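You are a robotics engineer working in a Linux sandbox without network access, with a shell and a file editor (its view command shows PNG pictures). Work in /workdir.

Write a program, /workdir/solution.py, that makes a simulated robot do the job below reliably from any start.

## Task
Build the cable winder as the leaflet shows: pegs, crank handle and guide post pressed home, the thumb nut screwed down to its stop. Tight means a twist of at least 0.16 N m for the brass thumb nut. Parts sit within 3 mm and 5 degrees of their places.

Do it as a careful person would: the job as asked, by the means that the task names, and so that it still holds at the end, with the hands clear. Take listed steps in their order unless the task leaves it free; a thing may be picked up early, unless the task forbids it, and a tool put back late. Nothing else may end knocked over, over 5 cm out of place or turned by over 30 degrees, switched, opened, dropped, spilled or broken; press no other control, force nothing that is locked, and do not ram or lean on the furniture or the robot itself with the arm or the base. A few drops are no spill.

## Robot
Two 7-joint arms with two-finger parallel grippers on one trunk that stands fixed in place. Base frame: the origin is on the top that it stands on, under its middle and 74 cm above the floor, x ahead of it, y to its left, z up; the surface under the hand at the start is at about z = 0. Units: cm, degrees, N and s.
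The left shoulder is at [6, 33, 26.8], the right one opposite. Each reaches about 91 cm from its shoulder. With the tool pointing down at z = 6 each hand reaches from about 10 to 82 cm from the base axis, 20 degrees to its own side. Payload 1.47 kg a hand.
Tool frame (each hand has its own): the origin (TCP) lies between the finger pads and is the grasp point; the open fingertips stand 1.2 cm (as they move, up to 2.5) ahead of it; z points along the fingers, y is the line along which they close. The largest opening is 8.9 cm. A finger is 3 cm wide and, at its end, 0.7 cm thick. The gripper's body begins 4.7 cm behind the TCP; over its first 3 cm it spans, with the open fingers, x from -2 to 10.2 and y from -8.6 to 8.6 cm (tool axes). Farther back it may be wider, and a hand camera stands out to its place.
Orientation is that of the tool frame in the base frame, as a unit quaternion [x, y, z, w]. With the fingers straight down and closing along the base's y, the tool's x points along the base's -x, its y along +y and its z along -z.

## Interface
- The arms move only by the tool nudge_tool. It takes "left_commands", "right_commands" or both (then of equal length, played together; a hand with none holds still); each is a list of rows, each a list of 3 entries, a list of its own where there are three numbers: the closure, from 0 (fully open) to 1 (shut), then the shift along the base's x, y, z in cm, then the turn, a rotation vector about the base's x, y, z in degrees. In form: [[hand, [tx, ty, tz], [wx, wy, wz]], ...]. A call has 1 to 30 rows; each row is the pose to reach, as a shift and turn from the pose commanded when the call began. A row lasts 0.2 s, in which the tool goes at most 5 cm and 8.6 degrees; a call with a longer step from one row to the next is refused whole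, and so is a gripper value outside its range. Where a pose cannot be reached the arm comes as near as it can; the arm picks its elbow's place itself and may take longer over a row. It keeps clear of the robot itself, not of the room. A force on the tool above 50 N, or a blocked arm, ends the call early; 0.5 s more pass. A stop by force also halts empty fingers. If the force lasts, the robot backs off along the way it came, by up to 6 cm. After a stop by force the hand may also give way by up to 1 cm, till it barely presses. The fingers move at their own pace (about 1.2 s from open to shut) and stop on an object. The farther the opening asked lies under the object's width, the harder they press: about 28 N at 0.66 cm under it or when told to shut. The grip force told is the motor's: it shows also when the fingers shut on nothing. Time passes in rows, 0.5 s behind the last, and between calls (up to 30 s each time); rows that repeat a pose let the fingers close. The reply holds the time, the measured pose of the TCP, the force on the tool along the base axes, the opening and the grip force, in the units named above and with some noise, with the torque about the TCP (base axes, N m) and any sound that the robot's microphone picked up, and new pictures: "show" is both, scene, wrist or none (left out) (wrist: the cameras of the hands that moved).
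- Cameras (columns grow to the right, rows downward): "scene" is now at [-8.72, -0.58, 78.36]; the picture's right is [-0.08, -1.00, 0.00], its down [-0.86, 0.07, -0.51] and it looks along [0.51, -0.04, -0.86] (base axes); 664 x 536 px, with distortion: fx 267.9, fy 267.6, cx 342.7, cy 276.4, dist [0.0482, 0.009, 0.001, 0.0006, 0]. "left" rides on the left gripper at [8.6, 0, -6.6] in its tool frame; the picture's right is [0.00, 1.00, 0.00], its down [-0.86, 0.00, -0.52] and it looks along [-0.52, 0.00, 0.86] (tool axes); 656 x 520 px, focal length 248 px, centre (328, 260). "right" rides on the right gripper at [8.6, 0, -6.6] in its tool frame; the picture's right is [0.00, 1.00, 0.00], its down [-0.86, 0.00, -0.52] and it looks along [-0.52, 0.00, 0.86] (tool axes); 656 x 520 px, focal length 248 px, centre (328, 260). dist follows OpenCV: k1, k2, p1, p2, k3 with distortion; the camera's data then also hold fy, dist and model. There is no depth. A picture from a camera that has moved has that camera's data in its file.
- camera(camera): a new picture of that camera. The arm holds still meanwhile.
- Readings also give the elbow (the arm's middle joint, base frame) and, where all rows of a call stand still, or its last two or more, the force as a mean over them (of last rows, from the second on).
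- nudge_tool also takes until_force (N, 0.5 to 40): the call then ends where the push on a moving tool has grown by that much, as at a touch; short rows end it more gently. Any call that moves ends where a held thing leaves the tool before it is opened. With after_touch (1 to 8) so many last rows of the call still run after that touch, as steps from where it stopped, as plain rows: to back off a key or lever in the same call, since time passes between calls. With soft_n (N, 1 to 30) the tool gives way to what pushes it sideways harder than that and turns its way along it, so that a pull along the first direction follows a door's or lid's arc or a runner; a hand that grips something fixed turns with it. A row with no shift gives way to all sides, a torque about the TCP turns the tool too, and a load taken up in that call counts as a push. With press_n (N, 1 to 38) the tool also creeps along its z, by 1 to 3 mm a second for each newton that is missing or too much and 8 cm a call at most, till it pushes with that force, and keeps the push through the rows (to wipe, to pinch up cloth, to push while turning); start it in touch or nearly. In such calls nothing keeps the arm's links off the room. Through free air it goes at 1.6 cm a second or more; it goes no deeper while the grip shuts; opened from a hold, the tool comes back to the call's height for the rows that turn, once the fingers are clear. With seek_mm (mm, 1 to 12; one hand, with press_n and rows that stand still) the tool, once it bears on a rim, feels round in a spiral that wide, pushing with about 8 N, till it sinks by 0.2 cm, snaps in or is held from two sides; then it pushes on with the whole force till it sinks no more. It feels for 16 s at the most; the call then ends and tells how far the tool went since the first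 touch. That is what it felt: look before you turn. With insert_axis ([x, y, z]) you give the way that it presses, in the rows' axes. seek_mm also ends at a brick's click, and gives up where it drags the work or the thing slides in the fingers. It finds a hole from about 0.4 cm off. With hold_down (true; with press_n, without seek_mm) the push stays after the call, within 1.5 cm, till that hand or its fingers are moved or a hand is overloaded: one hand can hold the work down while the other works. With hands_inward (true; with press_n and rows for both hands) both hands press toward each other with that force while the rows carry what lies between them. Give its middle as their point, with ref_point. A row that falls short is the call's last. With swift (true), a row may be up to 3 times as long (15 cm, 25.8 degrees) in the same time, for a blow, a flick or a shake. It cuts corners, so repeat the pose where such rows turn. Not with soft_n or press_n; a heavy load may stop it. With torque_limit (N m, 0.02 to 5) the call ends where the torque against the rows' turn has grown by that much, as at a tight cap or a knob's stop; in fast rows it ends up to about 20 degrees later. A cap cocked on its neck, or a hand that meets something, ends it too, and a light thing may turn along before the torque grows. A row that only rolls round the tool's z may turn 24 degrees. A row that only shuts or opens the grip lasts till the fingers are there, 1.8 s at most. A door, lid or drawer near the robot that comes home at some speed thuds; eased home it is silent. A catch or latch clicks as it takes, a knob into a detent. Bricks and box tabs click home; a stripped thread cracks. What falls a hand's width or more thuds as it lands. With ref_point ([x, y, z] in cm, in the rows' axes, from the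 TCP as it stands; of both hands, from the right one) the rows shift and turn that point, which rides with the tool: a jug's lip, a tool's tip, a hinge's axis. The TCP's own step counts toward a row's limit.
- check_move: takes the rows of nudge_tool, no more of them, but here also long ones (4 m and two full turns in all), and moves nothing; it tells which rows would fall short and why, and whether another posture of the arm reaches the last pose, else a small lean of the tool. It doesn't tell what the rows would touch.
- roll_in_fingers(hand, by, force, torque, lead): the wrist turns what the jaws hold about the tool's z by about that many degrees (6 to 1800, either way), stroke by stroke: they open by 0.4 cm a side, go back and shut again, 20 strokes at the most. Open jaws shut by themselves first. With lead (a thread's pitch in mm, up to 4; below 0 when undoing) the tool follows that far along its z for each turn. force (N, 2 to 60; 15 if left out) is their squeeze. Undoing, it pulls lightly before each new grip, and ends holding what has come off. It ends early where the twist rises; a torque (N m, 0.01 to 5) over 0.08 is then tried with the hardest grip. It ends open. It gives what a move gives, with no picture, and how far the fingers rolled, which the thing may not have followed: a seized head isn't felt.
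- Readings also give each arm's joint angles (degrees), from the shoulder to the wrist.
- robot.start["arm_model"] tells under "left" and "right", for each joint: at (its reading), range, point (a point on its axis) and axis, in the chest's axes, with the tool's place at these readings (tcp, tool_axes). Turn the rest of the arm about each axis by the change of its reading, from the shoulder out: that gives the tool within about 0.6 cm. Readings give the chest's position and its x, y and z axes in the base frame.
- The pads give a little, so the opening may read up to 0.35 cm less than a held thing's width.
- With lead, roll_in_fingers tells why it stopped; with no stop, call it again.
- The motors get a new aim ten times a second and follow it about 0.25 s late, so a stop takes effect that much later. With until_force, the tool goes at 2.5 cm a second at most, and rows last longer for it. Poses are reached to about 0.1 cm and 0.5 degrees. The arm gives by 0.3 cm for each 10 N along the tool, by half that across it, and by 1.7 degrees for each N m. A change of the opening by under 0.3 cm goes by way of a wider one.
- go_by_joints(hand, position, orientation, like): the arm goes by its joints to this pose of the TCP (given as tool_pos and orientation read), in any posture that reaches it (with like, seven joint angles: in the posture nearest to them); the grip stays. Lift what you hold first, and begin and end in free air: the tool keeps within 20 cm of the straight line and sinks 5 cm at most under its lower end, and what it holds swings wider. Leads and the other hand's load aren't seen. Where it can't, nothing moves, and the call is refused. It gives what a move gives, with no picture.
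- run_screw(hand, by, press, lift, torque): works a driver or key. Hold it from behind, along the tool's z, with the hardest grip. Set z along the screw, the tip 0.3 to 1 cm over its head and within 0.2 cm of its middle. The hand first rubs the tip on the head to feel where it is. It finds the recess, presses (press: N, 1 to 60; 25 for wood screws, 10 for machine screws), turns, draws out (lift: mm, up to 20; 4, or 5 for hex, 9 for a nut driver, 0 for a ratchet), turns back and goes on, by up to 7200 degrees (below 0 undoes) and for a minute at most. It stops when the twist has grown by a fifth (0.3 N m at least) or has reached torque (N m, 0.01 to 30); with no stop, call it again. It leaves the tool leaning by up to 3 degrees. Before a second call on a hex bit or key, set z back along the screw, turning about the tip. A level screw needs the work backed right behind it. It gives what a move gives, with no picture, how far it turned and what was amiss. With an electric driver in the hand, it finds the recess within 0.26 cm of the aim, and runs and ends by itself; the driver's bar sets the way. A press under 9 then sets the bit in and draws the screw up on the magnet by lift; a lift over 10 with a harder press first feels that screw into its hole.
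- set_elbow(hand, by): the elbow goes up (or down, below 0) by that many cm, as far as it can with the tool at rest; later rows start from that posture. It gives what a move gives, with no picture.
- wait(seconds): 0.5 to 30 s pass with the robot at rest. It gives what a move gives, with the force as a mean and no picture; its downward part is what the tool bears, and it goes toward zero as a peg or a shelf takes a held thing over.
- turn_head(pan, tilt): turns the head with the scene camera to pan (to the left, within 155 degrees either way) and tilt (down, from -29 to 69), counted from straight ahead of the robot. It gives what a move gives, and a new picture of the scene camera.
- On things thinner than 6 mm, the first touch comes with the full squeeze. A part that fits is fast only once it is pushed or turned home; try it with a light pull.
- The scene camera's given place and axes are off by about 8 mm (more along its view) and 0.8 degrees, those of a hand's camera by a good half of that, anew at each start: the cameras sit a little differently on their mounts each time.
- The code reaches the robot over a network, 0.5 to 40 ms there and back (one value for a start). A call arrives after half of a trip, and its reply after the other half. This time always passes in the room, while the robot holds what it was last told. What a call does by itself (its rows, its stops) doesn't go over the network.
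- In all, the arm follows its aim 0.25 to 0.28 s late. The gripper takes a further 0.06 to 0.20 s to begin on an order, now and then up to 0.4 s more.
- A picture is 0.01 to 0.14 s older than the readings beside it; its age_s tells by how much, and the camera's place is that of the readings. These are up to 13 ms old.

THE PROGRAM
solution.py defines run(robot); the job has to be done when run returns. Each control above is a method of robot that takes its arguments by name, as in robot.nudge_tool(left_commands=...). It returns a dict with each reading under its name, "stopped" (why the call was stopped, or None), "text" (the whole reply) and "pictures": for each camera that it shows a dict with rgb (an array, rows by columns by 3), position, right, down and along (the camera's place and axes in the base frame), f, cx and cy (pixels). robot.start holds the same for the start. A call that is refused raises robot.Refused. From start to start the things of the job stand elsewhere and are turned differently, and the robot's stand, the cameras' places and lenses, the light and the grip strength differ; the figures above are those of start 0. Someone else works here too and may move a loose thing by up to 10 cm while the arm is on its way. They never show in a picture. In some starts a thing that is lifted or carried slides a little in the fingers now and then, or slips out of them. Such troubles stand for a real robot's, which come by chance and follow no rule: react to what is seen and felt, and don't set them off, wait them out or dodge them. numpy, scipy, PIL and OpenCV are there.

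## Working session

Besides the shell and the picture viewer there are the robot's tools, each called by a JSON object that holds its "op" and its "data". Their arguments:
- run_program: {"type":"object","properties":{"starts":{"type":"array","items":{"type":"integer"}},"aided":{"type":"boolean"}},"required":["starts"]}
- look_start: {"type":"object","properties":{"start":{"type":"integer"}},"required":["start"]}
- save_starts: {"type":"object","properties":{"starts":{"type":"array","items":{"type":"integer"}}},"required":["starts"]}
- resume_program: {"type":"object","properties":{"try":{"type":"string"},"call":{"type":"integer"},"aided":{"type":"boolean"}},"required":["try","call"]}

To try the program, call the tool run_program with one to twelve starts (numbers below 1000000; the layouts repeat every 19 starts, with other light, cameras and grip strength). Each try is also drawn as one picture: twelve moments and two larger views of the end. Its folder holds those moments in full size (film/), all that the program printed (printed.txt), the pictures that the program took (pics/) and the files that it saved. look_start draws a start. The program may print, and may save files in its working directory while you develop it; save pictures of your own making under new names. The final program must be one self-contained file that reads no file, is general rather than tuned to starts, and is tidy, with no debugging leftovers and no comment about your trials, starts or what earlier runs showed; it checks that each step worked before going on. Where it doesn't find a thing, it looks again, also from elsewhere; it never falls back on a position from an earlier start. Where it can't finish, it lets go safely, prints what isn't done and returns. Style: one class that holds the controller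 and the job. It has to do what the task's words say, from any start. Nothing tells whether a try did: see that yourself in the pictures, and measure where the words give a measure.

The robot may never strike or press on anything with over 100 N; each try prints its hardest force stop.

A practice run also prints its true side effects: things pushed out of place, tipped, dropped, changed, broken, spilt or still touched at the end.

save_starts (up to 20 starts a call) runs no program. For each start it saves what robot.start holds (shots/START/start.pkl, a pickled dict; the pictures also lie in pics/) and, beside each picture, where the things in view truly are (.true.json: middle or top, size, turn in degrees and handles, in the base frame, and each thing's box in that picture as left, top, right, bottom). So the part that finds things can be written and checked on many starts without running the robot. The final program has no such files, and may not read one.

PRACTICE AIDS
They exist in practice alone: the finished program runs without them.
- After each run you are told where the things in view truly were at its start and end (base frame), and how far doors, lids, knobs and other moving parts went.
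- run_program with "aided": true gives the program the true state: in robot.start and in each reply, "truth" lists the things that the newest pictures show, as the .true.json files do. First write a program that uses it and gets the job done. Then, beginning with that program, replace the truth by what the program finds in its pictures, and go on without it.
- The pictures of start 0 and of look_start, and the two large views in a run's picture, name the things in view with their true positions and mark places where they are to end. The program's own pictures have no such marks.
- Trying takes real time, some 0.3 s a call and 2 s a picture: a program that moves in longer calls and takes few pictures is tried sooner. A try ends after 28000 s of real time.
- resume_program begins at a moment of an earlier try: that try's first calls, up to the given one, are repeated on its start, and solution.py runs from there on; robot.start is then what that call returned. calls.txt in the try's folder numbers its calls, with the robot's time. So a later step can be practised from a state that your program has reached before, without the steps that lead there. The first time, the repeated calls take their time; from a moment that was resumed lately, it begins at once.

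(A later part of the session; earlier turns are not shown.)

```bash
cd /workdir && sed -n 285,450p src/p4_job.py
```

```text
            worse = min(SIDE, key=result.shares.get)
            if result.shares[worse] > best:
                self.correction, best = result.corrections, result.shares[worse]
            if best > .78:
                break
            start = {**self.correction, worse: chance.normal(0, MOUNT_SPREAD)}
        return best > .7 and all(sum(view.hand == hand for view in views) > 2 for hand in SIDE)

    def next_seats(self):
        """The empty seats of the leaflet's next step."""
        empty = [seat for seat in SEATS if seat not in self.done]
        return [seat for seat in empty if seat.kind == empty[0].kind]

    def missing(self):
        """The kinds of the parts that are neither mounted, held nor known to be on the table."""
        kinds = [seat.kind for seat in SEATS if seat not in self.done]
        for thing in self.loose + self.in_hand():
            if thing.kind in kinds:
                kinds.remove(thing.kind)
        return kinds

    def take_stock(self, views):
        """Bring the winder, the loose parts and the clutter up to date with some pictures."""
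        self.done += [seat for seat in self.next_seats()
                      if not self.hand and (self.tight or seat.kind != "nut") and self.is_seated(views, seat)]
        gone = self.missing() if self.started else []
        earlier, self.loose = [thing for thing in self.loose if thing.kind in SMALL], []
        for kind in ["block"] + [kind for kind in DISCS if kind in self.missing()]:
            self.loose += find_flat(views, kind, self.winder())
        for seat in self.next_seats():
            if seat.kind in gone and seat.kind in self.missing():
                heights = np.arange(seat.z, seat.entry + .4, .4)
                part = best_fit(self.over_seat(views, seat, height) for height in heights)
                self.loose += [part] * bool(part.share > .65)
        self.loose += find_small(views, self.missing(), self.winder() + self.loose, earlier)
        self.clutter = clutter_heights(views, self.winder() + self.loose)

    def survey(self):
        """Find the winder and all parts; what the first round of looks misses is sought from other places."""
        if self.lost:
            self.spot_foot()
        views = []
        for stations in STATIONS:
            views += self.look_round(stations)
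            trusted = bool(self.done) or self.calibrate(views)
            views = [mounted(view, self.correction[view.hand]) for view in views]
            self.lost = not self.find_winder(views)
            if not self.lost:
                self.take_stock(views)
                if trusted and not self.missing():
                    return
        if self.lost:
            raise RuntimeError("the winder isn't seen")

    # ------------------------------------------------------------------------ planning

    def obstacles(self, but=None):
        """Points of the known things, and points on top of the unknown ones."""
        solid = [surface(thing) for thing in self.winder() + self.loose if thing is not but]
        guessed = (AREA + self.clutter[..., None] * UP)[::2, ::2][self.clutter[::2, ::2] > 0]
        return np.concatenate(solid + [robot_points(self.reply["head pan, tilt"][0])]), guessed

    def goal(self, seat, height=None):
        """A part over its seat, by default at the height where the hand is done with it."""
        goal = self.seated(seat)
        if seat.kind not in PINS:
            goal.pos[:2] = self.foot.pos[:2]
        goal.pos[2] = RELEASE.get(seat.kind, seat.z) if height is None else height
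        return goal

    def repeat_cost(self, way):
        """A cost that grows fast with how often a way like this one has been taken in vain."""
        return sum(np.linalg.norm(sight_line(way) - line) < 5 for line in self.tried) ** 2

    def mountings(self, hold, seats, spins=SPINS):
        """The ways to bring a held part to one of some seats."""
        if hold.spare or not can_stand(hold) or (hold.kind == "nut" and hold.rot[2, 2] > -.99):
            return []
        ways, obstacles = [], self.obstacles()
        for seat in seats:
            for way in postures(hold, self.goal(seat), spins, [1], *obstacles):
                entering = self.goal(seat, seat.entry + 1)
                pos, rot = tool_pose(hold, entering, way.spin)
                unseen = hidden(entering.pos + np.outer([0, .5, 1, 2], UP), pos + rot @ CAMERA, self.winder())
                way.seat, way.cost = seat, way.cost + 3 * unseen.sum() + self.repeat_cost(way)
                ways.append(way)
        return ways

    def is_reachable(self, way):
        if way.reachable is None:
            way.reachable = self.can_reach(way.hand, way.pose, way.hold)
        return way.reachable

    def cheapest(self, ways):
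        """The cheapest of some ways that is in reach, or None."""
        return next(filter(self.is_reachable, sorted(ways, key=lambda way: way.cost)[:50]), None)

    def picks(self, part, holds, margins):
        """The ways to take up a part by some holds."""
        obstacles, spins = self.obstacles(but=part), SPINS if is_upright(part) or is_upright(flipped(part)) else [0]
        ways = [way for hold in holds for way in postures(hold, part, spins, margins, *obstacles)]
        for way in ways:
            way.cost += way.hold.cost + 4 * is_obstructed(way, obstacles[0])
            way.cost += 2 * self.repeat_cost(way) + .5 * (way.hand in self.parked)
        return ways

    def choose_pick(self, seats):
        """The best way to take up a part for some seats by a usual hold, if possible with no second grip; or None."""
        picks, mountings = [], {}
        for part in self.loose:
            for number, hold in enumerate(holds_for(part) if part.kind == seats[0].kind else []):
                key = is_lying(part), number
                if key not in mountings:
                    mountings[key] = self.mountings(hold, seats)
                picks += [(pick, mountings[key]) for pick in self.picks(part, [hold], [1.8, 1])]
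        regrip = 10 + min((put.cost for puts in mountings.values() for put in puts), default=0)
        plans = [(pick.cost + regrip + 8 * (not can_stand(pick.hold)), pick, pick) for pick, _ in picks]
        plans += [(pick.cost + put.cost + turning_cost(pick, put), pick, put)
                  for pick, puts in picks for put in puts if put.hand == pick.hand]
        for cost, pick, put in sorted(plans, key=lambda plan: plan[0]):
            ruled_out = cost == np.inf or False in (pick.reachable, put.reachable)
            if not ruled_out and self.is_reachable(pick) and self.is_reachable(put):
                return pick
        return None

    def choose_rescue(self, seats):
        """A way to take up a part that lies awkwardly, or else a small part that hems it in; or None."""
        wanted = [part for part in self.loose if part.kind == seats[0].kind]
        near = [thing for thing in self.loose if thing.kind != seats[0].kind
                and any(np.linalg.norm(centre(thing) - centre(part)) < 9 for part in wanted)]
        for parts in (wanted, near):
            way = self.cheapest([way for part in parts if part.kind in SMALL
                                 for way in self.picks(part, spare_holds(part), [.6])])
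            if way:
                return way
        return None

    def choose_mounting(self, seats):
        """The best way to bring the held part to one of some seats, or None."""
        kind, swing = self.hold.kind, polar(self.hand, self.pose(self.hand))[3]
        spins = SPINS[::6] if kind in DISCS else SPINS
        ways = [way for way in self.mountings(self.hold, seats, spins) if way.hand == self.hand]
        for way in ways:
            way.cost += 2 * (kind == "yellow" and way.spin != 0) + abs(polar(way.hand, way.pose)[3] - swing) / 200
        return self.cheapest(ways)

    def choose_rest(self):
        """A way to put the held part on a free spot: upright, or else lying ready for the slanting grip."""
        kind, hand, obstacles = self.hold.kind, self.hand, self.obstacles()
        room = CELL * distance_transform_edt(~(around(self.winder() + self.loose, 0) | (self.clutter > 0)))
        merit = np.minimum(room - RADIUS[kind], 5) - .12 * np.linalg.norm(AREA - [32, self.foot.pos[1] / 3, 0], axis=-1)
        while merit.max() > -3:
            spot = AREA[np.unravel_index(merit.argmax(), merit.shape)]
            merit[np.linalg.norm(AREA - spot, axis=-1) < 6] = -9
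            plans = []
            for place in (resting(self.hold, spot, yaw) for yaw in SPINS):
                holds = [self.hold, holds_for(place)[0]] if is_lying(place) else [self.hold]
                plans += product(*[postures(hold, place, [0], [1.8], *obstacles) for hold in holds])
            for plan in sorted(plans, key=lambda plan: sum(way.cost for way in plan)):
                if all(way.hand == hand and way.cost < 3 for way in plan) and all(map(self.is_reachable, plan)):
                    return plan[0]
        raise RuntimeError(f"there is no free spot for the {kind}")

    # ------------------------------------------------------------------------ taking up and setting down

    def track_part(self, view, part, close=False):
```

```bash
cd /workdir && cat src/p3_plan.py; cat t66.py; cat sumr.sh; cat ed.py
```

```text
from p2_find import *


# ---------------------------------------------------------------------------- holding things

# How far above a standing part's underside the fingertips go; the first is preferred.
GRIP_HEIGHTS = {"ring": [.2], "nut": [.25], "blue": [1.8], "yellow": [1.3],
                "peg": [2.3], "handle": [2.65], "post": [4.3, 5.6]}
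TILTS = (0, -18, 18, -35, 35)
SKEWS = (0, -7, 7, -14, 14, -21, 21)  # of a pin that is gripped end to end
# How far from a lying part's lower end it is gripped, and the tilt of the grip from which it can be stood up.
LYING_GRIP = {"ring": 1.3, "nut": 1.4, "peg": 3.4, "handle": 3.8, "post": 6.1}
SLANT = 55
PAD = np.array([0, 0, 1.5])  # the middle of the finger pads' contact, in the tool frame
CLEAR = 14.3                 # all that is carried stays above this height
WRIST = (24.7, 7.6)          # how far the wrist's joint lies behind the TCP, and beside the tool's axis
OPEN_X = 24                  # from this x on the gripper can turn without meeting the mast or an arm's base
CRAMPED = 14                 # a hole nearer than this to an arm's base is out of reach beside the spool
DRAW = 4.2                   # how far the foot may be drawn out for that
RELEASE = {"ring": 4.9, "nut": 11.0}  # where these are let go: the palm meets the axle, and the thread begins


def width_between(kind, low, high):
    radii, heights = np.array(PROFILE[kind]).T
    return 2 * radii[(heights >= low - .01) & (heights <= high + .01)].max()


def hold_at(part, heading, tilt, spot, width, cost, spare=False):
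    """A part's pose in the frame of a tool that has its fingertips' lowest corner at a spot."""
    tool, corner = attitude(heading, tilt), np.array([-1.5 * np.sign(tilt), 0, fingertip(width)])
    return Record(kind=part.kind, pos=corner + (part.pos - spot) @ tool, rot=tool.T @ part.rot,
                  width=width, cost=cost, spare=spare)


def standing_hold(kind, height, tilt, cost=0):
    """A hold on a standing part, from a height upward, with its axis through the middle of the pads."""
    aside = (1.55 * np.sin(np.radians(tilt)) - 1.5 * np.sign(tilt)) * np.cos(np.radians(tilt))
    return hold_at(body(kind, [0, 0, 0]), 0, tilt, [aside, 0, height], width_between(kind, height, 99),
                   cost + abs(tilt) / 15 + (tilt > 0))


def lying_hold(kind, heading, tilt):
    """A hold on a lying part, with the fingertips just over the table."""
    spot = [LYING_GRIP[kind] - LENGTH[kind] / 2, 0, .15]
    return hold_at(posed(kind, np.zeros(3), 0, 90), heading, tilt, spot, 2 * RADIUS[kind], abs(tilt) / 30)


def holds_for(part):
    """The usual holds on a part; on a lying one, the first is that from which it can be stood up."""
    if is_lying(part):
        holds = [lying_hold(part.kind, heading, tilt) for heading, tilt in [(180, SLANT), *product((0, 180), TILTS)]]
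        return list(filter(is_firm, holds))
    return [standing_hold(part.kind, height, tilt, 2 * rank)
            for rank, height in enumerate(GRIP_HEIGHTS[part.kind]) for tilt in TILTS if is_upright(part)]


def spare_holds(part):
    """Holds that only serve to move a small part out of a tight spot: anywhere on it, or end to end."""
    kind, axis, floor = part.kind, part.rot[:, 2], surface(part)[:, 2].min()
    on_end = abs(axis[2]) > .99
    grips = [(angle, 2 * RADIUS[kind]) for angle in ([90] if on_end else [-90, 90])]
    if abs(axis[2]) < .2:
        grips += [(angle + skew, LENGTH[kind]) for angle in (0, 180) for skew in (SKEWS if kind in PINS else [0])]
    for (angle, width), tilt, aside in product(grips, (*TILTS, -SLANT, SLANT), np.arange(-3.5, 3.6, .25)):
        heading = bearing(part.rot[:, 1]) + angle
        offset = aside * turn(heading * UP)[:, 0]
        beside = centre(part)[2] + (offset @ axis) * axis[2] - RADIUS[kind]
        height = floor + GRIP_HEIGHTS[kind][0] if on_end else max(floor, beside) + .15
        spot = np.append((centre(part) + offset)[:2], height)
        hold = hold_at(part, heading, tilt, spot, width, abs(tilt) / 15 + (width == LENGTH[kind]), spare=True)
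        hold.cost += abs(centre(hold)[0]) + abs(wrap(angle, 90)) / 10
        if is_firm(hold) and clearances(tool_pose(hold, resting(hold, np.zeros(3))), width)[-4:].min() > .5:
            yield hold


def is_firm(hold):
    """Whether a small part has enough of its thick length between the pads; held end to end, both its ends."""
    def between_pads(heights):
        x, _, z = (hold.pos + np.outer(heights, hold.rot[:, 2])).T
        return (np.abs(x) < 1.3) & (z > .3) & (z < fingertip(hold.width) - .15)

    if abs(hold.rot[1, 2]) > .7:
        return between_pads([0, LENGTH[hold.kind]]).all()
    thick = [height for radius, height in PROFILE[hold.kind] if radius > RADIUS[hold.kind] - .21]
    return between_pads(np.arange(min(thick), max(thick), .1)).sum() >= 4


def can_stand(hold):
    """Whether a hold lets the part be brought upright without tilting the tool too far."""
    return hold.rot[2, 2] < -.68


def resting(hold, spot, yaw=0):
    """A held part on a spot of the table: upright if the hold allows it, else on its side."""
    return posed(hold.kind, spot, yaw, 0 if can_stand(hold) else 90)


def tool_pose(hold, place, spin=0):
    """The tool's pose that puts a held part at a place, spun about its own axis."""
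    rot = place.rot @ turn(spin * UP) @ hold.rot.T
    return place.pos - rot @ hold.pos, rot


def carried(hold, pose):
    """A held part where a pose of the tool puts it."""
    return body(hold.kind, pose[0] + pose[1] @ hold.pos, pose[1] @ hold.rot)


def slid(hold, down, change):
    """A hold in which the part has moved (across, between the pads, down) and turned; down is in the tool frame."""
    down, rot = unit(down * [1, 0, 1]), turn(change[3:])
    shift = change[:3] @ [np.cross([0, 1, 0], down), [0, 1, 0], down]
    return Record(**{**vars(hold), "pos": PAD + shift + rot @ (hold.pos - PAD), "rot": rot @ hold.rot})


def raised(pose, height):
    return pose[0] + height * UP, pose[1]


def aloft(pose, hold):
    """A pose, raised till the fingers and what they hold clear all that stands on the table."""
    lowest = min(pose[0][2] - 3.2, surface(carried(hold, pose))[:, 2].min() if hold else np.inf)
    return raised(pose, max(0, CLEAR - lowest))


def staged(pose):
    """A pose moved out from between the mast and the arms' bases."""
    return np.maximum(pose[0], [OPEN_X, -np.inf, -np.inf]), pose[1]


def box_points(boxes, step=.6):
    return np.concatenate([list(product(*[np.linspace(a, b, int(2 + (b - a) / step)) for a, b in zip(low, high)]))
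                           for low, high in boxes])


def robot_points(pan):
    """Points on the mast and its bracket, in the space behind it, and on the room that the arms' bases claim."""
    columns = [(0, 0, 4.7, 0, 7), (-.5, 0, 1.8, 7, 40), (-4, 0, 1.8, 0, 40), (-7.5, 0, 1.8, 0, 40)]
    columns += [(x, y, radius, 0, top) for x, y, _ in SHOULDER.values() for radius, top in ((7.9, 8), (5.3, 36))]
    rings = [circle(x, y, z, radius, int(8 * radius))[0]
             for x, y, radius, low, high in columns for z in np.arange(low, high + .1)]
    return np.concatenate(rings + [box_points([((-10, -2.5, 8.9), (6.3, 2.5, 10.3))], .8) @ turn(pan * UP).T])


def gap(points, pose, opening):
    """The least distance between some points and the gripper; below 0 if one is inside it."""
    local = ((points - pose[0]) @ pose[1]).astype(np.float32)
    boxes = gripper_boxes(opening).astype(np.float32)[:, :, None]
    gaps = np.maximum(boxes[:, 0] - local, local - boxes[:, 1])
    return np.min(np.linalg.norm(np.maximum(gaps, 0), axis=-1) + np.minimum(gaps.max(-1), 0), initial=9)


def clearances(pose, opening):
    """How high each of the gripper's boxes is above the table."""
    return pose[0][2] + (gripper_boxes(opening) * pose[1][2]).min(1).sum(1)


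def strain(hand, pose):
    """A cost for how near an arm is to its limits at a pose, or to having the tool in line with the forearm."""
    axis = pose[1][:, 2]
    wrist = pose[0] - WRIST[0] * axis - SHOULDER[hand]
    distance = np.hypot(wrist @ axis, np.linalg.norm(np.cross(wrist, axis)) - WRIST[1])
    swing = max(abs(polar(hand, end)[3]) for end in (pose, staged(pose)))
    if not 12.7 < distance < 64 or swing > 155:
        return np.inf
    outward = axis[:2] @ unit((pose[0] - SHOULDER[hand])[:2])
    excess = np.maximum(0, [17 - distance, distance - 48, swing - 115, outward - .6])
    return excess ** 2 @ [1 / 2, 1 / 30, 1 / 500, 400]


def overhang(pose, solid):
    """How far the wrist, which hangs under a slanting tool, may dip below the top of something on the table."""
    axis = pose[1][:, 2]
    wrist = pose[0] - WRIST[0] * axis - WRIST[1] * unit(UP - axis[2] * axis)
    near = (np.linalg.norm((solid - wrist)[:, :2], axis=1) < 10) & (solid[:, 2] < 12)
    return np.max(solid[near, 2] + 6 - wrist[2], initial=0)


def postures(hold, place, spins, margins, solid, guessed):
    """The ways for either hand to have a held part at a place, with what they cost.

    The fingers open by one of some margins, best by the first.
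    solid are points of known things and guessed are points on top of unknown ones.
    """
    def crowding(pose, opening):
        room = gap(known, pose, opening) if clearances(pose, opening)[-4:].min() > .3 else -1
        if room < (-.15 if hold.spare else .1):
            return np.inf
        doubt = 6 * max(0, 1 - gap(unknown, pose, opening)) ** 2 + 4 * overhang(pose, solid)
        return 6 * max(0, 1.2 - room) ** 2 + 40 * max(0, .1 - room) + doubt

    known, unknown = (points[np.linalg.norm((points - place.pos)[:, :2], axis=1) < 30] for points in (solid, guessed))
    ways = []
    for spin in spins:
        pose = tool_pose(hold, place, spin)
        strains = {hand: strain(hand, pose) for hand in SIDE}
        if min(strains.values()) < np.inf:
            cost, opening = min((crowding(pose, hold.width + margin) + 2 * (margins[0] - margin), hold.width + margin)
                                for margin in margins)
            ways += [Record(hand=hand, hold=hold, place=place, spin=spin, pose=pose, opening=opening,
                            cost=cost + extra, reachable=None)
                     for hand, extra in strains.items() if cost + extra < np.inf]
    return ways


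def sweep_start(hand, pos, solid):
    """The attitude from which the tool's half turn to the right keeps best away from some points."""
    def merit(swing):
        poses = [(pos, attitude(outward + swing - angle)) for angle in range(0, 181, 15)]
        return min(5, *(gap(solid, pose, 4.5) for pose in poses)) - abs(swing - 90) / 100

    outward = bearing(pos - SHOULDER[hand])
    return attitude(outward + max(range(45, 136, 15), key=merit))


def sight_line(way):
    """The place of a way's part, and that of the camera as it looks at it from a little higher."""
    return np.array([centre(way.place), way.pose[0] + way.pose[1] @ CAMERA + 5 * UP])


def is_obstructed(way, solid):
    return cdist(np.linspace(*sight_line(way), 20)[3:], solid).min() < .7


def other_hand(hand):
    return "left" if hand == "right" else "right"


def turning_cost(pick, put):
    """A cost for the turn between two ways; a disc's holes have to come out along the foot, as in the leaflet."""
    spin = put.spin - pick.spin
    if pick.hold.kind in DISCS and spin % 90:
        return np.inf
    swings = [polar(way.hand, way.pose)[3] for way in (pick, put)]
    return abs(swings[1] - swings[0]) / 200 + 2 * (pick.hold.kind == "yellow" and spin != 0)
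import sys,time,re; sys.path.insert(0,'src')
from replay import *
import p4_job as M, rl
from p4_job import *
np.set_printoptions(precision=2,suppress=True)
def calibrated(L):
    j=CableWinder(Replay(L)); V=[]
    for n in range(1,45):
        r=L[n][2]
        if L[n][0]=='nudge_tool' and r.get('pictures') and len(V)<8:
            r=decoded(r); h=list(r['pictures'])[0]; V.append(prepared(mounted(make_view(r,h),j.correction[h])))
    j.calibrate(V); return j
if __name__=='__main__':
    L=load(47,'407'); j=calibrated(L); ims=[]
    z=unit(np.array([-.58,0,-.82])); y=np.array([0,1.,0]); grasp=Record(kind='peg',pos=np.array([.96,-.05,5.06]),rot=np.array([np.cross(y,z),y,z]).T,width=1.36)
    for n in (228,232,235):
        r=decoded(L[n][2]); view=mounted(make_view(r,'right'),j.correction['right']); pose=tool_reading(r,'right'); down=-pose[1][2]; res=[]
        for tip in (-30,-20,-10,0,10,20,30):
            row=[]
            for depth in (-.5,0,.5,1,1.5):
                start=slid(grasp,down,np.array([0,0,depth,0,tip,0]))
                f=fit(lambda x:[(view,carried(slid(start,down,x),pose))],(.02,.1,.3,.5,1.5,3),(6,4,2,1.5))
                row.append(f.share); res.append((f.share,tip,depth,slid(start,down,f.x)))
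            print(n,tip,np.array(row))
        b=max(res,key=lambda t:t[0]); print('best',b[:3],centre(b[3]),b[3].rot[:,2])
        ims+= [rl.overlay(M,view,[carried(h,pose)]) for h in (grasp,b[3])]
    rl.sheet(ims,'v/x.png',cols=6,scale=.54)
#!/bin/bash
# short account of tries: sumr.sh RUN
for d in $(ls -d /workdir/runs/$1_start* | sort -t t -k3 -n); do echo "== $(basename $d) $(tail -1 $d/calls.txt)"; grep "^Trouble\|^DROPPED\|^Not done\|^The cable\|CRASH\|Error\|^SET_DOWN\|REFUSED\|^cpu" $d/printed.txt | cut -c1-200 | uniq -c; echo "   seeks $(grep -c seek_mm $d/printed.txt), aligns $(grep -c '\* track_winder' $d/printed.txt)"; done
def sub(path,old,new):
    s=open(path).read(); assert s.count(old)==1,(path,old[:60],s.count(old)); open(path,'w').write(s.replace(old,new))
def between(path,a,b,new):
    s=open(path).read(); assert s.count(a)==1,(a,s.count(a)); i=s.index(a); j=s.index(b,i); open(path,'w').write(s[:i]+new+s[j:])
P1,P2,P3,P4=['/workdir/src/%s.py'%n for n in ('p1_vision','p2_find','p3_plan','p4_job')]
```

```bash
cd /workdir && cat src/p1_vision.py
```

```text
"""Build the cable winder: ring, blue disc, four pegs, yellow disc, nut, handle, post.

Lengths are in cm, angles in degrees and forces in N.  Every part is found by fitting its
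outline to the hand cameras' pictures, and the same fit calibrates those cameras.
"""
from collections import namedtuple
from functools import cache
from itertools import product
from types import SimpleNamespace as Record

import cv2
import numpy as np
from scipy.ndimage import distance_transform_edt
from scipy.spatial.distance import cdist
from scipy.spatial.transform import Rotation

# ---------------------------------------------------------------------------- the parts

# Turned outlines as (radius, height), from the underside round to the top.
PROFILE = {
    "peg": [(0, 0), (.37, 0), (.37, 1.0), (.7, 1.0), (.7, 4.26), (.39, 4.26), (.39, 4.86), (.16, 5.28), (0, 5.28)],
    "handle": [(0, 0), (.34, 0), (.34, .97), (.59, .97), (.59, 2.55), (.79, 3.15), (.79, 4.96), (.43, 5.3), (0, 5.3)],
    "post": [(0, 0), (.36, 0), (.36, 1.13), (.69, 1.13), (.69, 4.2), (.89, 4.4), (.89, 4.55), (.45, 5.2), (.45, 5.5),
             (.89, 6.0), (.89, 6.91), (.71, 7.1), (0, 7.1)],
    "ring": [(.42, 0), (1.38, 0), (1.38, 1.18), (.42, 1.18)],
    "nut": [(.43, 0), (.8, 0), (.8, .35), (1.46, .35), (1.46, 1.41), (.43, 1.41)],
    "blue": [(.43, 0), (4.59, 0), (4.59, 1.19), (1.1, 1.19), (1.1, 3.2), (.43, 3.2)],
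    "yellow": [(.43, 0), (4.6, 0), (4.6, 1.01), (1.1, 1.01), (1.1, 2.45), (.43, 2.45)],
    "foot": [(0, 1.62), (.39, 1.62), (.39, 11.35), (.2, 11.6), (0, 11.6)],
}
# Plates as (lowest x, highest x, half width, height, corner radius); the foot's origin is its axle.
PLATE = {"foot": (-5.35, 10.27, 4.81, 1.62, .8), "block": (-6.8, 6.8, 5.0, 1.8, .05)}
# Holes as (x, y, height of the mouth, radius).
PEG_HOLES = [(3, 0), (0, 3), (-3, 0), (0, -3)]
HOLES = {
    "blue": [(x, y, 1.11, .42) for x, y in PEG_HOLES],
    "yellow": [(x, y, .97, .45) for x, y in PEG_HOLES] + [(2.44, -2.44, .97, .38)],
    "foot": [(8.5, 0, 1.54, .43)],
    "block": [(x, y, 1.8, .45) for x in (-4.4, 0, 4.4) for y in (-2.6, 2.6)],
}
LENGTH = {kind: profile[-1][1] for kind, profile in PROFILE.items()}
RADIUS = {kind: max(profile)[0] for kind, profile in PROFILE.items()}
FACE = {"foot": 1.62, "block": 1.8, "blue": 1.19, "yellow": 1.01}
DISCS = ("blue", "yellow")
PINS = ("post", "handle", "peg")
SMALL = ("ring", "nut", *PINS)
LEAN = {("post", 90): 86.7, ("handle", 90): 87.5}  # these lie on their thick heads, so their pitch is a little less

# The leaflet's steps: where each part's underside ends, and the height at which it meets its axle or hole.
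Seat = namedtuple("Seat", "kind x y z entry")
SEATS = [Seat("ring", 0, 0, 1.8, 11.6), Seat("blue", 0, 0, 3.0, 11.6),
         *[Seat("peg", x, y, 3.2, 4.19) for x, y in PEG_HOLES],
         Seat("yellow", 0, 0, 7.6, 11.6), Seat("nut", 0, 0, 10.2, 11.6),
         Seat("handle", 2.44, -2.44, 7.65, 8.61), Seat("post", 8.5, 0, .55, 1.62)]

UP = np.array([0., 0., 1.])
SIDE = {"right": -1, "left": 1}
SHOULDER = {"left": np.array([6, 33, 26.8]), "right": np.array([6, -33, 26.8])}
CAMERA = np.array([8.64, 0, -6.6])
MOUNT_SPREAD = [.4, .4, .6, .5, .5, .5]  # how far a hand camera may be shifted and turned on its mount


# ---------------------------------------------------------------------------- geometry

def turn(vector):
    """The rotation matrix of a rotation vector in degrees."""
    return Rotation.from_rotvec(np.asarray(vector, float), degrees=True).as_matrix()


def turn_between(start, end):
    """The rotation vector, in base axes and degrees, that takes one attitude to another."""
    return Rotation.from_matrix(end @ start.T).as_rotvec(degrees=True)


def unit(vector):
    return vector / np.maximum(np.linalg.norm(vector, axis=-1, keepdims=True), 1e-9)


def bearing(vector):
    return np.degrees(np.arctan2(vector[1], vector[0]))


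def wrap(angle, period=360):
    return (angle + period / 2) % period - period / 2


def body(kind, pos, rot=None):
    return Record(kind=kind, pos=np.array(pos, float), rot=np.eye(3) if rot is None else rot)


def posed(kind, spot, yaw=0, pitch=0):
    """A round part that rests on a level, over a spot, with its top pitched from the vertical toward a bearing."""
    rot = turn(yaw * UP) @ turn([0, LEAN.get((kind, pitch), pitch), 0])
    height = RADIUS[kind] if pitch == 90 else np.abs(rot[2]) @ [RADIUS[kind], 0, LENGTH[kind] / 2]
    return body(kind, spot + height * UP - rot[:, 2] * LENGTH[kind] / 2, rot)


def is_upright(part):
    return part.rot[2, 2] > (.99 if part.kind in SMALL else .9)


def is_lying(part):
    return abs(part.rot[2, 2]) < .1


def centre(thing):
    if thing.kind in PLATE:
        return thing.pos + thing.rot[:, 0] * sum(PLATE[thing.kind][:2]) / 2
    return thing.pos + thing.rot[:, 2] * LENGTH[thing.kind] / 2


def turned(thing, vector):
    """A body turned about its middle by a rotation vector."""
    return body(thing.kind, centre(thing) + turn(vector) @ (thing.pos - centre(thing)), turn(vector) @ thing.rot)


def flipped(part):
    """A part turned end for end."""
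    return turned(part, 180 * (UP if is_lying(part) else part.rot[:, 0]))


def shifted(thing, change):
    """A body moved by x, y and z and turned about the vertical."""
    return body(thing.kind, thing.pos + change[:3], turn(change[3] * UP) @ thing.rot)


def inside(thing, points):
    """Which points lie within a body."""
    x, y, z = np.moveaxis((points - thing.pos) @ thing.rot, -1, 0)
    within = np.zeros(x.shape, bool)
    if thing.kind in PROFILE:
        radii, heights = np.array(PROFILE[thing.kind][1:-1]).T
        limit = np.interp(z, heights + 1e-6 * np.arange(len(heights)), radii, 0, 0)
        within |= (np.hypot(x, y) < limit) & (np.hypot(x, y) >= PROFILE[thing.kind][0][0])
    if thing.kind in PLATE:
        low, high, half, top, corner = PLATE[thing.kind]
        along = np.maximum(np.abs(x - (low + high) / 2) - (high - low) / 2 + corner, 0)
        within |= (np.hypot(along, np.maximum(np.abs(y) - half + corner, 0)) < corner) & (z > 0) & (z < top)
    return within


def circle(x, y, z, radius, count):
    """Points on a level circle, their tangents and their outward directions."""
    angle = (np.arange(count) + .5) * 2 * np.pi / count
    outward = np.stack([np.cos(angle), np.sin(angle), 0 * angle], 1)
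    return np.array([x, y, z]) + radius * outward, np.cross(UP, outward), outward


def turned_edges(profile, eye):
    """The outline and the sharp rims of a turned shape, as (points, tangents, outward) triples."""
    corners = np.array(profile, float)
    steps = np.diff(corners, axis=0)
    normals = unit(np.stack([steps[:, 1], -steps[:, 0]], 1))
    reach, toward = np.hypot(eye[0], eye[1]), np.arctan2(eye[1], eye[0])
    edges = []
    for (radius, z), step, (out, up) in zip(corners, steps, normals):
        cosine = (radius - up * (eye[2] - z) / out) / max(reach, 1e-6) if out > .3 else 2
        if abs(cosine) < .97:
            count = max(1, round(np.hypot(*step) / .2))
            for angle in toward + np.arccos(cosine) * np.array([-1, 1]):
                plane = np.array([[np.cos(angle), np.sin(angle), 0], UP])
                points = ([radius, z] + np.outer((np.arange(count) + .5) / count, step)) @ plane
                edges.append((points, np.tile(unit(step) @ plane, (count, 1)), np.tile([out, up] @ plane, (count, 1))))
    for (radius, z), below, above in zip(corners[1:], normals, normals[1:]):
        if below[0] * above[1] - below[1] * above[0] > .05:
            points, tangents, outward = circle(0, 0, z, radius, int(12 + 20 * radius))
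            faces = [n[0] * outward + n[1] * UP for n in (below, above)]
            front = [np.sum(face * (eye - points), 1) > 0 for face in faces]
            keep = (front[0] | front[1]) if below @ above < .3 else (front[0] ^ front[1])
            edges.append((points[keep], tangents[keep], unit(faces[0] + faces[1])[keep]))
    bore, top = corners[-1]
    if bore > 0 and eye[2] > top:
        edges.append(circle(0, 0, top, bore, 16)[:2] + (np.tile(UP, (16, 1)),))
    return edges


def plate_edges(plate):
    low, high, half, top, corner = plate
    ends = np.array([[low, -half, top], [high, -half, top], [high, half, top], [low, half, top]])
    edges = []
    for start, end in zip(ends, np.roll(ends, -1, 0)):
        along = unit(end - start)
        points = start + np.outer(np.arange(corner + .2, np.linalg.norm(end - start) - corner, .4), along)
        outward = unit(np.cross(along, UP) + UP)
        edges.append((points, np.tile(along, (len(points), 1)), np.tile(outward, (len(points), 1))))
    return edges


def model_edges(kind, eye):
    """The edges that a part shows to an eye, all in the part's own frame."""
    edges = turned_edges(PROFILE[kind], eye) if kind in PROFILE else []
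    if kind in PLATE:
        edges += plate_edges(PLATE[kind])
    for x, y, z, radius in HOLES.get(kind, []):
        edges.append(circle(x, y, z, radius, 16)[:2] + (np.tile(5 * UP, (16, 1)),))
    return [np.concatenate(column) for column in zip(*edges)]


# ---------------------------------------------------------------------------- the gripper

def fingertip(opening):
    """How far the fingertips stand ahead of the TCP."""
    openings, leads = [0, 1.3, 2.2, 3.6, 5, 6.2, 7.5, 8.9], [2.48, 2.56, 2.56, 2.5, 2.34, 2.12, 1.78, 1.28]
    return float(np.interp(opening, openings, leads))


def gripper_boxes(opening):
    """Fingers, links, housing, wrist and camera as (low corner, high corner) in the tool frame."""
    tip, half = fingertip(opening), opening / 2
    side = [((-1.5, half, tip - 1.55), (1.5, half + .75, tip)),
            ((-1.55, half, tip - 3.8), (1.55, half + 1.3, tip - 1.55)),
            ((-1.7, min(half, 2.5), -4.7), (1.7, half + 2.9, tip - 3.8)),
            ((-1.7, half + 1, -9), (1.7, 5.8 + .6 * half, -3))]
    mirrored = [((lo[0], -hi[1], lo[2]), (hi[0], -lo[1], hi[2])) for lo, hi in side]
    return np.array(side + mirrored + [((-2, -5, -9), (2, 5, -4.7)), ((-3.8, -5.5, -28), (3.6, 5.5, -6.2)),
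                                       ((-5.7, -2.5, -28), (4.5, 2.5, -7)), ((3.6, -2.2, -11), (10.3, 2.2, -6))])


def tool_reading(reply, hand):
    """A tool's position and rotation matrix, as a reply gives them."""
    return np.array(reply[hand + "_tool_pos"], float), Rotation.from_quat(reply[hand + "_orientation"]).as_matrix()


def attitude(heading, tilt=0):
    """The tool pointing down with its camera toward a heading; a tilt above 0 raises the camera."""
    return turn([0, 0, heading]) @ turn([0, -tilt, 0]) @ np.diag([1., -1., -1.])


def heading_of(rot):
    return bearing(rot[:, 1]) + 90


def polar(hand, pose):
    """A pose as radius and bearing from the shoulder, height, and the camera's swing away from that bearing."""
    offset = pose[0] - SHOULDER[hand]
    return np.array([np.hypot(*offset[:2]), bearing(offset), pose[0][2], wrap(heading_of(pose[1]) - bearing(offset))])


def arc(hand, start, end, wound):
    """Poses that lead round the shoulder to an end pose, so that the wrist never winds through its stop.

    Near half a turn the start pose doesn't tell which way the wrist is wound; the last joint's reading does.
    """
    first, last = polar(hand, start), polar(hand, end)
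    if abs(first[3]) > 160:
        first[3] = wound + wrap(first[3] - wound)
    leans = [turn([0, 0, -heading_of(rot)]) @ rot for _, rot in (start, end)]
    count = int(1 + np.max(np.abs(last - first) / [60, 30, 60, 60]))
    poses = []
    for share in np.arange(1, count) / count:
        radius, angle, height, swing = first + share * (last - first)
        x, y, _ = SHOULDER[hand] + turn([0, 0, angle])[:, 0] * radius
        rot = turn([0, 0, angle + swing]) @ turn(share * turn_between(*leans)) @ leans[0]
        poses.append((np.array([min(x, max(start[0][0], end[0][0], 36)), y, height]), rot))
    return poses + [end]


def subdivide(poses, length, angle):
    """The poses after the first, with others between them so that no step is longer than given."""
    steps = []
    for (start, start_rot), (end, end_rot) in zip(poses, poses[1:]):
        twist = turn_between(start_rot, end_rot)
        count = int(1 + max(np.linalg.norm(end - start) / length, np.linalg.norm(twist) / angle))
        steps += [(start + share * (end - start), turn(share * twist) @ start_rot)
                  for share in np.arange(1, count + 1) / count]
    return steps


# ---------------------------------------------------------------------------- pictures

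def pixels(view, local):
    """The pixels of points given in a camera's own axes."""
    flat = local[..., :2] / np.maximum(local[..., 2:], .5)
    if view.dist is not None:
        square = np.sum(flat ** 2, -1, keepdims=True)
        flat = flat * (1 + view.dist[0] * square + view.dist[1] * square ** 2)
    return flat * view.focal + view.centre


def project(view, points):
    return pixels(view, (points - view.eye) @ view.axes)


def sample(image, spots):
    """An image's values at fractional pixels."""
    flat = spots.reshape(-1, 2).astype(np.float32)
    padded = np.pad(flat, ((0, -len(flat) % 1024 + 1024), (0, 0))).reshape(-1, 1024, 2)
    values = cv2.remap(image, padded, None, cv2.INTER_LINEAR, borderMode=cv2.BORDER_REPLICATE)
    return values.reshape(-1, *image.shape[2:])[:len(flat)].reshape(spots.shape[:-1] + image.shape[2:])


def hidden(points, eye, blockers):
    """Which points some bodies hide from an eye."""
    steps = np.concatenate([np.arange(.08, 2, .12), np.arange(2, 14, .3)])
    path = points[:, None] + unit(eye - points)[:, None] * steps[:, None]
    return np.any([inside(thing, path).any(1) for thing in blockers], 0)


def in_sight(view, points, blockers=()):
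    """Which points are in a picture, hidden neither by its own gripper nor by the given bodies."""
    spots = project(view, points)
    seen = ((points - view.eye) @ view.axes[:, 2] > 2) & np.all((spots > 4) & (spots < view.size - 5), 1)
    if view.hand:
        eye = (view.eye - view.tool_pos) @ view.tool_rot
        rays = (points - view.eye) @ view.tool_rot + 1e-9
        hits = (view.boxes[:, :, None] - eye) / rays
        enter, leave = hits.min(1).max(-1), hits.max(1).min(-1)
        seen &= ~np.any((enter < leave) & (enter < 1) & (leave > 0), 0)
    return seen & ~hidden(points, view.eye, blockers) if blockers else seen


def visible_edges(view, thing, others=()):
    """A body's edge points in its own frame, with their pixels and their normals in the picture."""
    points, tangents, outward = model_edges(thing.kind, (view.eye - thing.pos) @ thing.rot)
    world = thing.pos + points @ thing.rot.T
    seen = in_sight(view, world + .04 * outward @ thing.rot.T, [thing, *others])
    spots = project(view, world[seen])
    along = unit(project(view, world[seen] + .01 * tangents[seen] @ thing.rot.T) - spots)
    return points[seen], spots, along[:, ::-1] * [1, -1]


def match_edges(view, spots, normals, reach):
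    """For each model point, the offset along its normal to the likeliest edge, and its contrast."""
    offsets = np.arange(-reach - 1.5, reach + 1.51, .5)
    lines = spots[:, None] + normals[:, None] * offsets[:, None]
    colours = sum(sample(view.image, lines + side * normals[:, None, ::-1] * [1, -1]) for side in (-1, 0, 1)) / 3
    change = np.linalg.norm(colours[:, 2:] - colours[:, :-2], axis=-1)
    contrast = change / (np.linalg.norm(colours[:, 1:-1], axis=-1) + 40)
    middle, offsets = change[:, 1:-1], offsets[2:-2]
    peaks = (middle >= change[:, :-2]) & (middle >= change[:, 2:])
    merit = peaks * np.sqrt(contrast[:, 1:-1]) * np.exp(-.5 * (offsets / reach) ** 2)
    best, rows = merit.argmax(1), np.arange(len(spots))
    before, peak, after = (change[rows, best + i] for i in range(3))
    shift = np.clip(.5 * (before - after) / np.minimum(before - 2 * peak + after, -1e-6), -.5, .5)
    return offsets[best] + .5 * shift, contrast[rows, best + 1] * peaks[rows, best]


def fit(scene, spread, reaches, others=lambda x: []):
    """Fit parameters so that model edges lie on the pictures' edges.

    scene(x) lists (view, body) pairs and others(x) the bodies that may hide them; spread is how far each
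    parameter is expected to be from 0, and reaches how many pixels away an edge is sought in each round.
    The result holds x, its standard errors, and for each pair the share of edge points found.
    """
    spread = np.array(spread, float)
    x = np.zeros(len(spread))
    for reach in reaches:
        targets = []
        for view, thing in scene(x):
            points, spots, normals = visible_edges(view, thing, others(x))
            offsets, contrast = match_edges(view, spots, normals, reach)
            targets.append((points, normals, np.sum(spots * normals, 1) + offsets, contrast))

        def misses(x):
            return np.concatenate([np.sum(project(view, thing.pos + points @ thing.rot.T) * normals, 1) - aim
                                   for (view, thing), (points, normals, aim, _) in zip(scene(x), targets)])

        contrast = np.concatenate([target[3] for target in targets])
        miss = misses(x)
        slopes = np.stack([(misses(x + 1e-3 * axis) - miss) / 1e-3 for axis in np.eye(len(x))], 1)
        step = np.zeros(len(x))
        for width in np.geomspace(reach, max(.35, reach / 6), 6):
            weights = np.clip(contrast / .04, 0, 1) ** 2 / (1 + ((miss + slopes @ step) / width) ** 2) ** 2
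            normal = slopes.T @ (slopes * weights[:, None]) + np.diag(spread ** -2)
            step = -np.linalg.solve(normal, slopes.T @ (weights * miss) + x / spread ** 2)
        x = x + step
    found = (np.abs(miss + slopes @ step) < .8) * np.clip(contrast / .02 - .5, 0, 1)
    shares = np.split(found, np.cumsum([len(target[0]) for target in targets])[:-1])
    return Record(x=x, error=np.sqrt(np.diag(np.linalg.inv(normal))), counts=np.array([len(s) for s in shares]),
                  shares=np.array([s.sum() / max(len(s), 1) for s in shares]), share=found.sum() / max(len(found), 1))


def best_fit(results):
    return max(results, key=lambda result: result.share)


def mounted(view, correction):
    """A hand camera's view with a correction (shift and turn, in the tool's axes) of its mount."""
    return Record(**{**vars(view), "eye": view.tool_pos + view.tool_rot @ (CAMERA + correction[:3]),
                     "axes": turn(view.tool_rot @ correction[3:]) @ view.given_axes})


def make_view(reply, name):
    picture = reply["pictures"][name]
    axes = np.array([picture["right"], picture["down"], picture["along"]], float).T
    view = Record(hand=None, rgb=picture["rgb"], eye=np.array(picture["position"], float), axes=axes, given_axes=axes,
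                  image=cv2.GaussianBlur(picture["rgb"].astype(np.float32), (0, 0), .6),
                  focal=np.array([picture["f"], picture.get("fy", picture["f"])], float),
                  centre=np.array([picture["cx"], picture["cy"]], float) - .5,
                  size=np.array(picture["rgb"].shape[1::-1]),
                  dist=np.array(picture["dist"], float) if "dist" in picture else None)
    if name != "scene":
        view.hand, view.boxes = name, gripper_boxes(reply[name + "_grip_width"] + .16)[:-1]
        view.tool_pos, view.tool_rot = tool_reading(reply, name)
    return view
```

```bash
cd /workdir && cat src/trace.txt; grep -n "^ *22[0-9] \|^ *23[0-9] \|^ *24[0-9] " runs/047_start407/printed.txt | head -5; awk '/#22[4-9]|#23[0-9]|#24[0-9]/' runs/047_start407/printed.txt | head -5; sed -n 1,40p runs/047_start407/printed.txt | cut -c1-220
```

```text
# ---- development tracing
import pickle as _pk, time as _tm, traceback as _tb
np.set_printoptions(precision=2, suppress=True, linewidth=200)
class _Rec:
    def __init__(s, robot, save=True):
        s._r=robot; s.start=robot.start; s.Refused=robot.Refused; s.n=0
        s._f=open('log.pkl','wb') if save else None; s._dump('start',{},robot.start)
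    def _dump(s,name,k,r):
        if s._f:
            r=dict(r)
            if r.get('pictures'): r['pictures']={h:{**p,'rgb':cv2.imencode('.png',p['rgb'])[1]} for h,p in r['pictures'].items()}
            _pk.dump((name,k,r),s._f); s._f.flush()
    def __getattr__(s,name):
        f=getattr(s._r,name)
        def g(**k):
            s.n+=1
            try: r=f(**k)
            except s.Refused as e:
                s._dump('refused',k,{'text':str(e)}); print(s.n,'REFUSED',name,e); raise
            s._dump(name,k,r)
            if name=='check_move':
                if 'every row' not in r['text']: print('  ',s.n,'check',list(k)[0][:5],r['text'][:110].replace('\n',' '))
                return r
            if name=='camera': return r
            h=k.get('hand') or ('left' if 'left_commands' in k else 'right')
            o={a:b for a,b in k.items() if 'commands' not in a and a not in('hand','insert_axis')}
            print('  ',s.n,'t%.0f'%r['clock'],name[:5],h[0],len(k.get(h+'_commands',[])),r[h+'_tool_pos'],'F',r[h+'_wrist_force'],'w',r[h+'_grip_width'],r[h+'_grip_force'],'e%.0f'%r[h+'_elbow'][2],*[f'{a}={b}' for a,b in o.items()],(r['stopped'] or '')[:70],r.get('heard') or '',*([r.get('fingers rolled'),r.get('strokes'),r[h+'_joint angles']] if name[:4]=='roll' else []))
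            return r
        return g
_fits=[]
_fit=fit
def fit(*a,**k):
    r=_fit(*a,**k); _fits.append(r); del _fits[:-40]; return r
def _tip(h): return h.rot[:,2]
def _trace(name,before=None,after=None):
    f=getattr(CableWinder,name)
    def g(s,*a,**k):
        if before: print(name.upper(),before(s,*a))
        del _fits[:]
        try: r=f(s,*a,**k)
        except RuntimeError:
            if after: print('  *',name,'failed',['%.2f/%d'%(x.share,x.counts.sum()) for x in _fits[-14:]])
            raise
        if after: print('  *',name,after(s,r,*a),['%.2f/%d'%(x.share,x.counts.sum()) for x in _fits[-1:]])
        return r
    setattr(CableWinder,name,g)
def _way(s,w): return '%s %s at %s tilt %.0f swing %.0f cost %.1f'%(w.hand,w.hold.kind,w.place.pos,np.degrees(np.arcsin(w.pose[1][2,0])),polar(w.hand,w.pose)[3],w.cost)
_trace('pick',_way); _trace('mount',_way)
for _n in ('survey','draw_aside','draw_out','set_down','recover','tighten','finish'):
    if hasattr(CableWinder,_n): _trace(_n,lambda s,*a:'')
_NAMES={'ring':'ring','blue':'blue disc','yellow':'yellow disc','peg':'winding peg','nut':'thumb nut','handle':'crank handle','post':'guide post'}
def _true(s):
    part=s.in_hand()[0]; c=centre(part); T=[t for t in s.reply.get('truth') or [] if _NAMES[part.kind] in t['name']]
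    if not T: return ''
    t=min(T,key=lambda t:np.linalg.norm(t['centre']-c)); pos,rot=s.pose(s.hand)
    return 'TRUE %s tilt %s/%.0f err %s'%((t['centre']-pos)@rot,t['tilt'],np.degrees(np.arccos(part.rot[2,2])),(c-t['centre'])@rot)
_trace('track_hold',after=lambda s,r,*a:'%s %s %s first %.2f best %.2f %s'%(s.hold.kind,s.hold.pos,s.hold.rot[:,2],_fits[0].share,max(f.share for f in _fits),_true(s)))
_trace('track_part',after=lambda s,r,v,p:'%s %s'%(p.pos,['%.2f'%x.share for x in _fits]))
_trace('track_winder',after=lambda s,r,*a:'%s %.1f spool %s %.1f'%(s.foot.pos[:2],bearing(s.foot.rot[:,0]),s.spool.pos[:2]-s.foot.pos[:2],bearing(s.spool.rot[:,0])))
_trace('is_seated',after=lambda s,r,v,seat:(seat.kind,bool(r),_fits[-1].x if _fits else None))
_trace('complete',after=lambda s,r,*a:'%s %.1f spool %.1f'%(s.foot.pos[:2],bearing(s.foot.rot[:,0]),bearing(s.spool.rot[:,0])))
_trace('take_stock',after=lambda s,r,*a:'missing %s; '%s.missing()+' '.join('%s%s'%(t.kind,t.pos) for t in s.loose))
_run=run
def run(robot):
    t0=_tm.process_time(); rec=_Rec(robot)
    try: _run(rec)
    except Exception: print('CRASH',_tb.format_exc())
    print('cpu %.0f'%(_tm.process_time()-t0)); print(' '*1700)
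254:   220 t428 nudge r 14 [36.0, 0.81, 17.48] F [0.2, 0.0, 0.1] w 3.15 0.1 e35  
255:   221 t429 nudge r 1 [36.02, 0.81, 17.49] F [0.0, 0.3, -1.3] w 3.15 0.1 e36 show=wrist  
257:   222 t435 nudge r 9 [35.87, 0.87, 5.24] F [-0.2, 0.3, -0.6] w 3.15 0.1 e32 until_force=6  
258:   223 t435 nudge r 1 [35.87, 0.86, 5.27] F [-1.0, 0.0, 0.2] w 3.15 0.0 e32 show=wrist  
260:   224 t436 nudge r 1 [35.93, 0.82, 4.73] F [-0.8, 0.6, -0.3] w 3.15 0.0 e32 until_force=6  
RECOVER 
   1 t1 nudge r 3 [35.32, -16.9, 39.3] F [0.1, 0.1, 0.4] w 8.89 0.0 e55  
   2 t2 nudge r 1 [35.32, -16.9, 39.3] F [0.4, -0.2, -0.9] w 8.89 0.1 e55  
   3 t3 nudge l 3 [35.85, 15.79, 39.28] F [0.4, 0.1, -0.4] w 8.9 0.1 e55  
   4 t4 nudge l 1 [35.85, 15.79, 39.28] F [0.3, 0.0, -1.1] w 8.9 0.0 e55  
SURVEY 
   6 t9 nudge l 20 [36.0, 38.13, 34.39] F [-0.2, 0.0, -0.2] w 8.9 0.0 e53  
   7 t13 nudge l 18 [30.01, 55.99, 29.97] F [-0.9, -0.1, -0.1] w 8.9 0.0 e54  
   9 t16 nudge r 8 [23.94, -5.48, 22.91] F [-0.3, 0.6, 0.8] w 0.55 0.0 e56  
   10 t17 nudge r 1 [23.96, -5.5, 22.93] F [-0.9, -0.4, -0.4] w 0.55 0.1 e56 show=wrist  
   12 t21 nudge r 16 [38.06, 4.47, 23.01] F [-0.5, -0.4, -0.1] w 0.55 0.1 e56  
   13 t22 nudge r 1 [38.05, 4.46, 23.01] F [-0.6, -0.7, -1.3] w 0.55 0.1 e56 show=wrist  
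   15 t26 nudge r 16 [39.96, -13.47, 23.12] F [0.1, 0.4, 0.3] w 0.55 0.1 e55  
   16 t26 nudge r 1 [39.97, -13.45, 23.12] F [-0.8, 0.0, -0.4] w 0.55 0.1 e55 show=wrist  
   18 t30 nudge r 18 [28.01, -21.53, 22.97] F [0.0, 0.0, 0.4] w 0.55 0.0 e51  
   19 t31 nudge r 1 [28.02, -21.51, 22.98] F [-0.5, -0.5, 0.4] w 0.55 0.0 e51 show=wrist  
   21 t34 nudge r 13 [29.98, -56.14, 29.95] F [-0.7, 0.4, 0.1] w 0.55 0.1 e52  
   23 t40 nudge l 20 [34.22, 31.57, 26.34] F [-0.2, -0.1, -0.5] w 0.6 0.1 e50  
   24 t44 nudge l 18 [24.02, 14.55, 22.97] F [-0.1, 0.1, -0.8] w 0.6 0.0 e54  
   25 t45 nudge l 1 [24.01, 14.55, 22.95] F [0.0, -0.2, -0.2] w 0.6 0.0 e54 show=wrist  
   27 t49 nudge l 16 [38.01, 4.4, 23.12] F [0.6, -0.1, 1.4] w 0.6 0.1 e56  
   28 t50 nudge l 1 [38.01, 4.38, 23.12] F [-0.8, -0.2, 0.5] w 0.6 0.0 e57 show=wrist  
   30 t54 nudge l 18 [40.06, 22.54, 22.93] F [0.2, -0.4, 0.7] w 0.6 0.1 e53  
   31 t55 nudge l 1 [40.07, 22.52, 22.93] F [-0.3, -0.4, -0.4] w 0.6 0.1 e53 show=wrist  
   33 t59 nudge l 18 [27.91, 30.54, 22.93] F [0.2, 0.0, 0.2] w 0.6 0.1 e49  
   34 t60 nudge l 1 [27.93, 30.52, 22.93] F [0.3, -0.5, 0.8] w 0.6 0.0 e49 show=wrist  
  * is_seated ('ring', False, array([ 0.01, -0.  , -0.11, -0.  ])) ['0.22/480']
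  * take_stock missing []; block[ 26.47 -19.5    0.  ] blue[17.93 20.49  0.  ] yellow[34.97 22.61 -0.  ] ring[ 35.95 -10.99   0.  ] nut[ 10.21 -10.64   0.  ] post[ 20.74 -30.73   0.  ] handle[ 14.44 -14.28   0.  ] peg[9.
PICK left ring at [ 35.95 -10.99   0.  ] tilt -18 swing -79 cost 1.2
   37 t80 nudge l 20 [35.88, 14.41, 20.47] F [0.0, -0.4, -0.6] w 4.58 0.0 e56  
   38 t85 nudge l 20 [35.74, -10.02, 17.61] F [0.4, -0.3, 0.6] w 4.58 0.0 e53  
   39 t86 nudge l 2 [35.71, -11.17, 17.46] F [0.1, -0.1, -0.2] w 4.58 0.1 e53  
   40 t86 nudge l 1 [35.71, -11.15, 17.47] F [0.7, -0.3, 0.9] w 4.58 0.0 e53 show=wrist  
  * track_part [ 35.95 -11.04   0.  ] ['0.88'] ['0.88/85']
   41 t92 nudge l 9 [35.71, -11.25, 5.05] F [0.6, 0.1, 0.6] w 4.58 0.0 e49 until_force=6  
   42 t93 nudge l 1 [35.71, -11.24, 5.03] F [0.6, 0.2, -0.3] w 4.58 0.0 e49 show=wrist  
  * track_part [ 35.93 -11.05   0.  ] ['0.78'] ['0.78/85']
   43 t94 nudge l 1 [35.71, -11.25, 4.53] F [0.1, -0.1, -0.2] w 4.58 0.0 e49 until_force=6  
   44 t95 nudge l 1 [35.7, -11.23, 3.77] F [0.3, -0.1, 0.1] w 4.58 0.1 e49 until_force=6  
   45 t96 nudge l 1 [35.69, -11.34, 3.08] F [0.6, -0.5, -0.8] w 4.58 0.0 e49 until_force=6  
```

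```bash
cd /workdir && ls runs | awk -F_ '{print $1}' | sort | uniq -c | tail -20; nproc; free -g; cat src/replay.py
```

```text
      1 028
      1 029
     12 030
     12 031
      4 032
      4 033
      4 034
     12 035
     12 036
      1 037
     12 038
      2 039
     12 040
      1 041
      8 042
     12 043
      6 044
      1 045
      1 046
     10 047
2
               total        used        free      shared  buff/cache   available
Mem:               3           0           3           0           0           3
Swap:              0           0           0
import sys; sys.path.insert(0,'/workdir/src')
import pickle,glob,cv2,numpy as np
def load(run,start='*'):
    f=open(sorted(glob.glob(f'/workdir/runs/{int(run):03d}_start{start}/log.pkl'))[0],'rb'); L=[]
    while True:
        try: L.append(pickle.load(f))
        except Exception: break
    return L
def decoded(r):
    r=dict(r)
    if r.get('pictures'): r['pictures']={h:{**p,'rgb':cv2.imdecode(p['rgb'],1)} for h,p in r['pictures'].items()}
    return r
class End(BaseException): pass
class Replay:
    class Refused(Exception): pass
    def __init__(s,L,stop=None): s.L=L; s.n=0; s.start=decoded(L[0][2]); s.stop=stop or len(L)-1
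    def __getattr__(s,name):
        def g(**k):
            if s.n>=s.stop: raise End()
            s.n+=1; n,k0,r=s.L[s.n]
            if n=='refused': raise s.Refused(r['text'])
            if n!=name or set(k)!=set(k0): print('MISMATCH',s.n,name,list(k),n,list(k0)); raise End()
            return decoded(r)
        return g
def module(run,start='*'):
    import types
    m=types.ModuleType('m'); path=sorted(glob.glob(f'/workdir/runs/{int(run):03d}_start{start}/solution.py'))[0]
    exec(compile(open(path).read().split('# ---- development tracing')[0],path,'exec'),m.__dict__); return m
def state(run,start,call):
    """the job object of a try as it stood when call+1 was about to be made"""
    m=module(run,start); L=load(run,start); j=m.CableWinder(Replay(L,call))
    try: j.build()
    except End: pass
    return m,j,L
```

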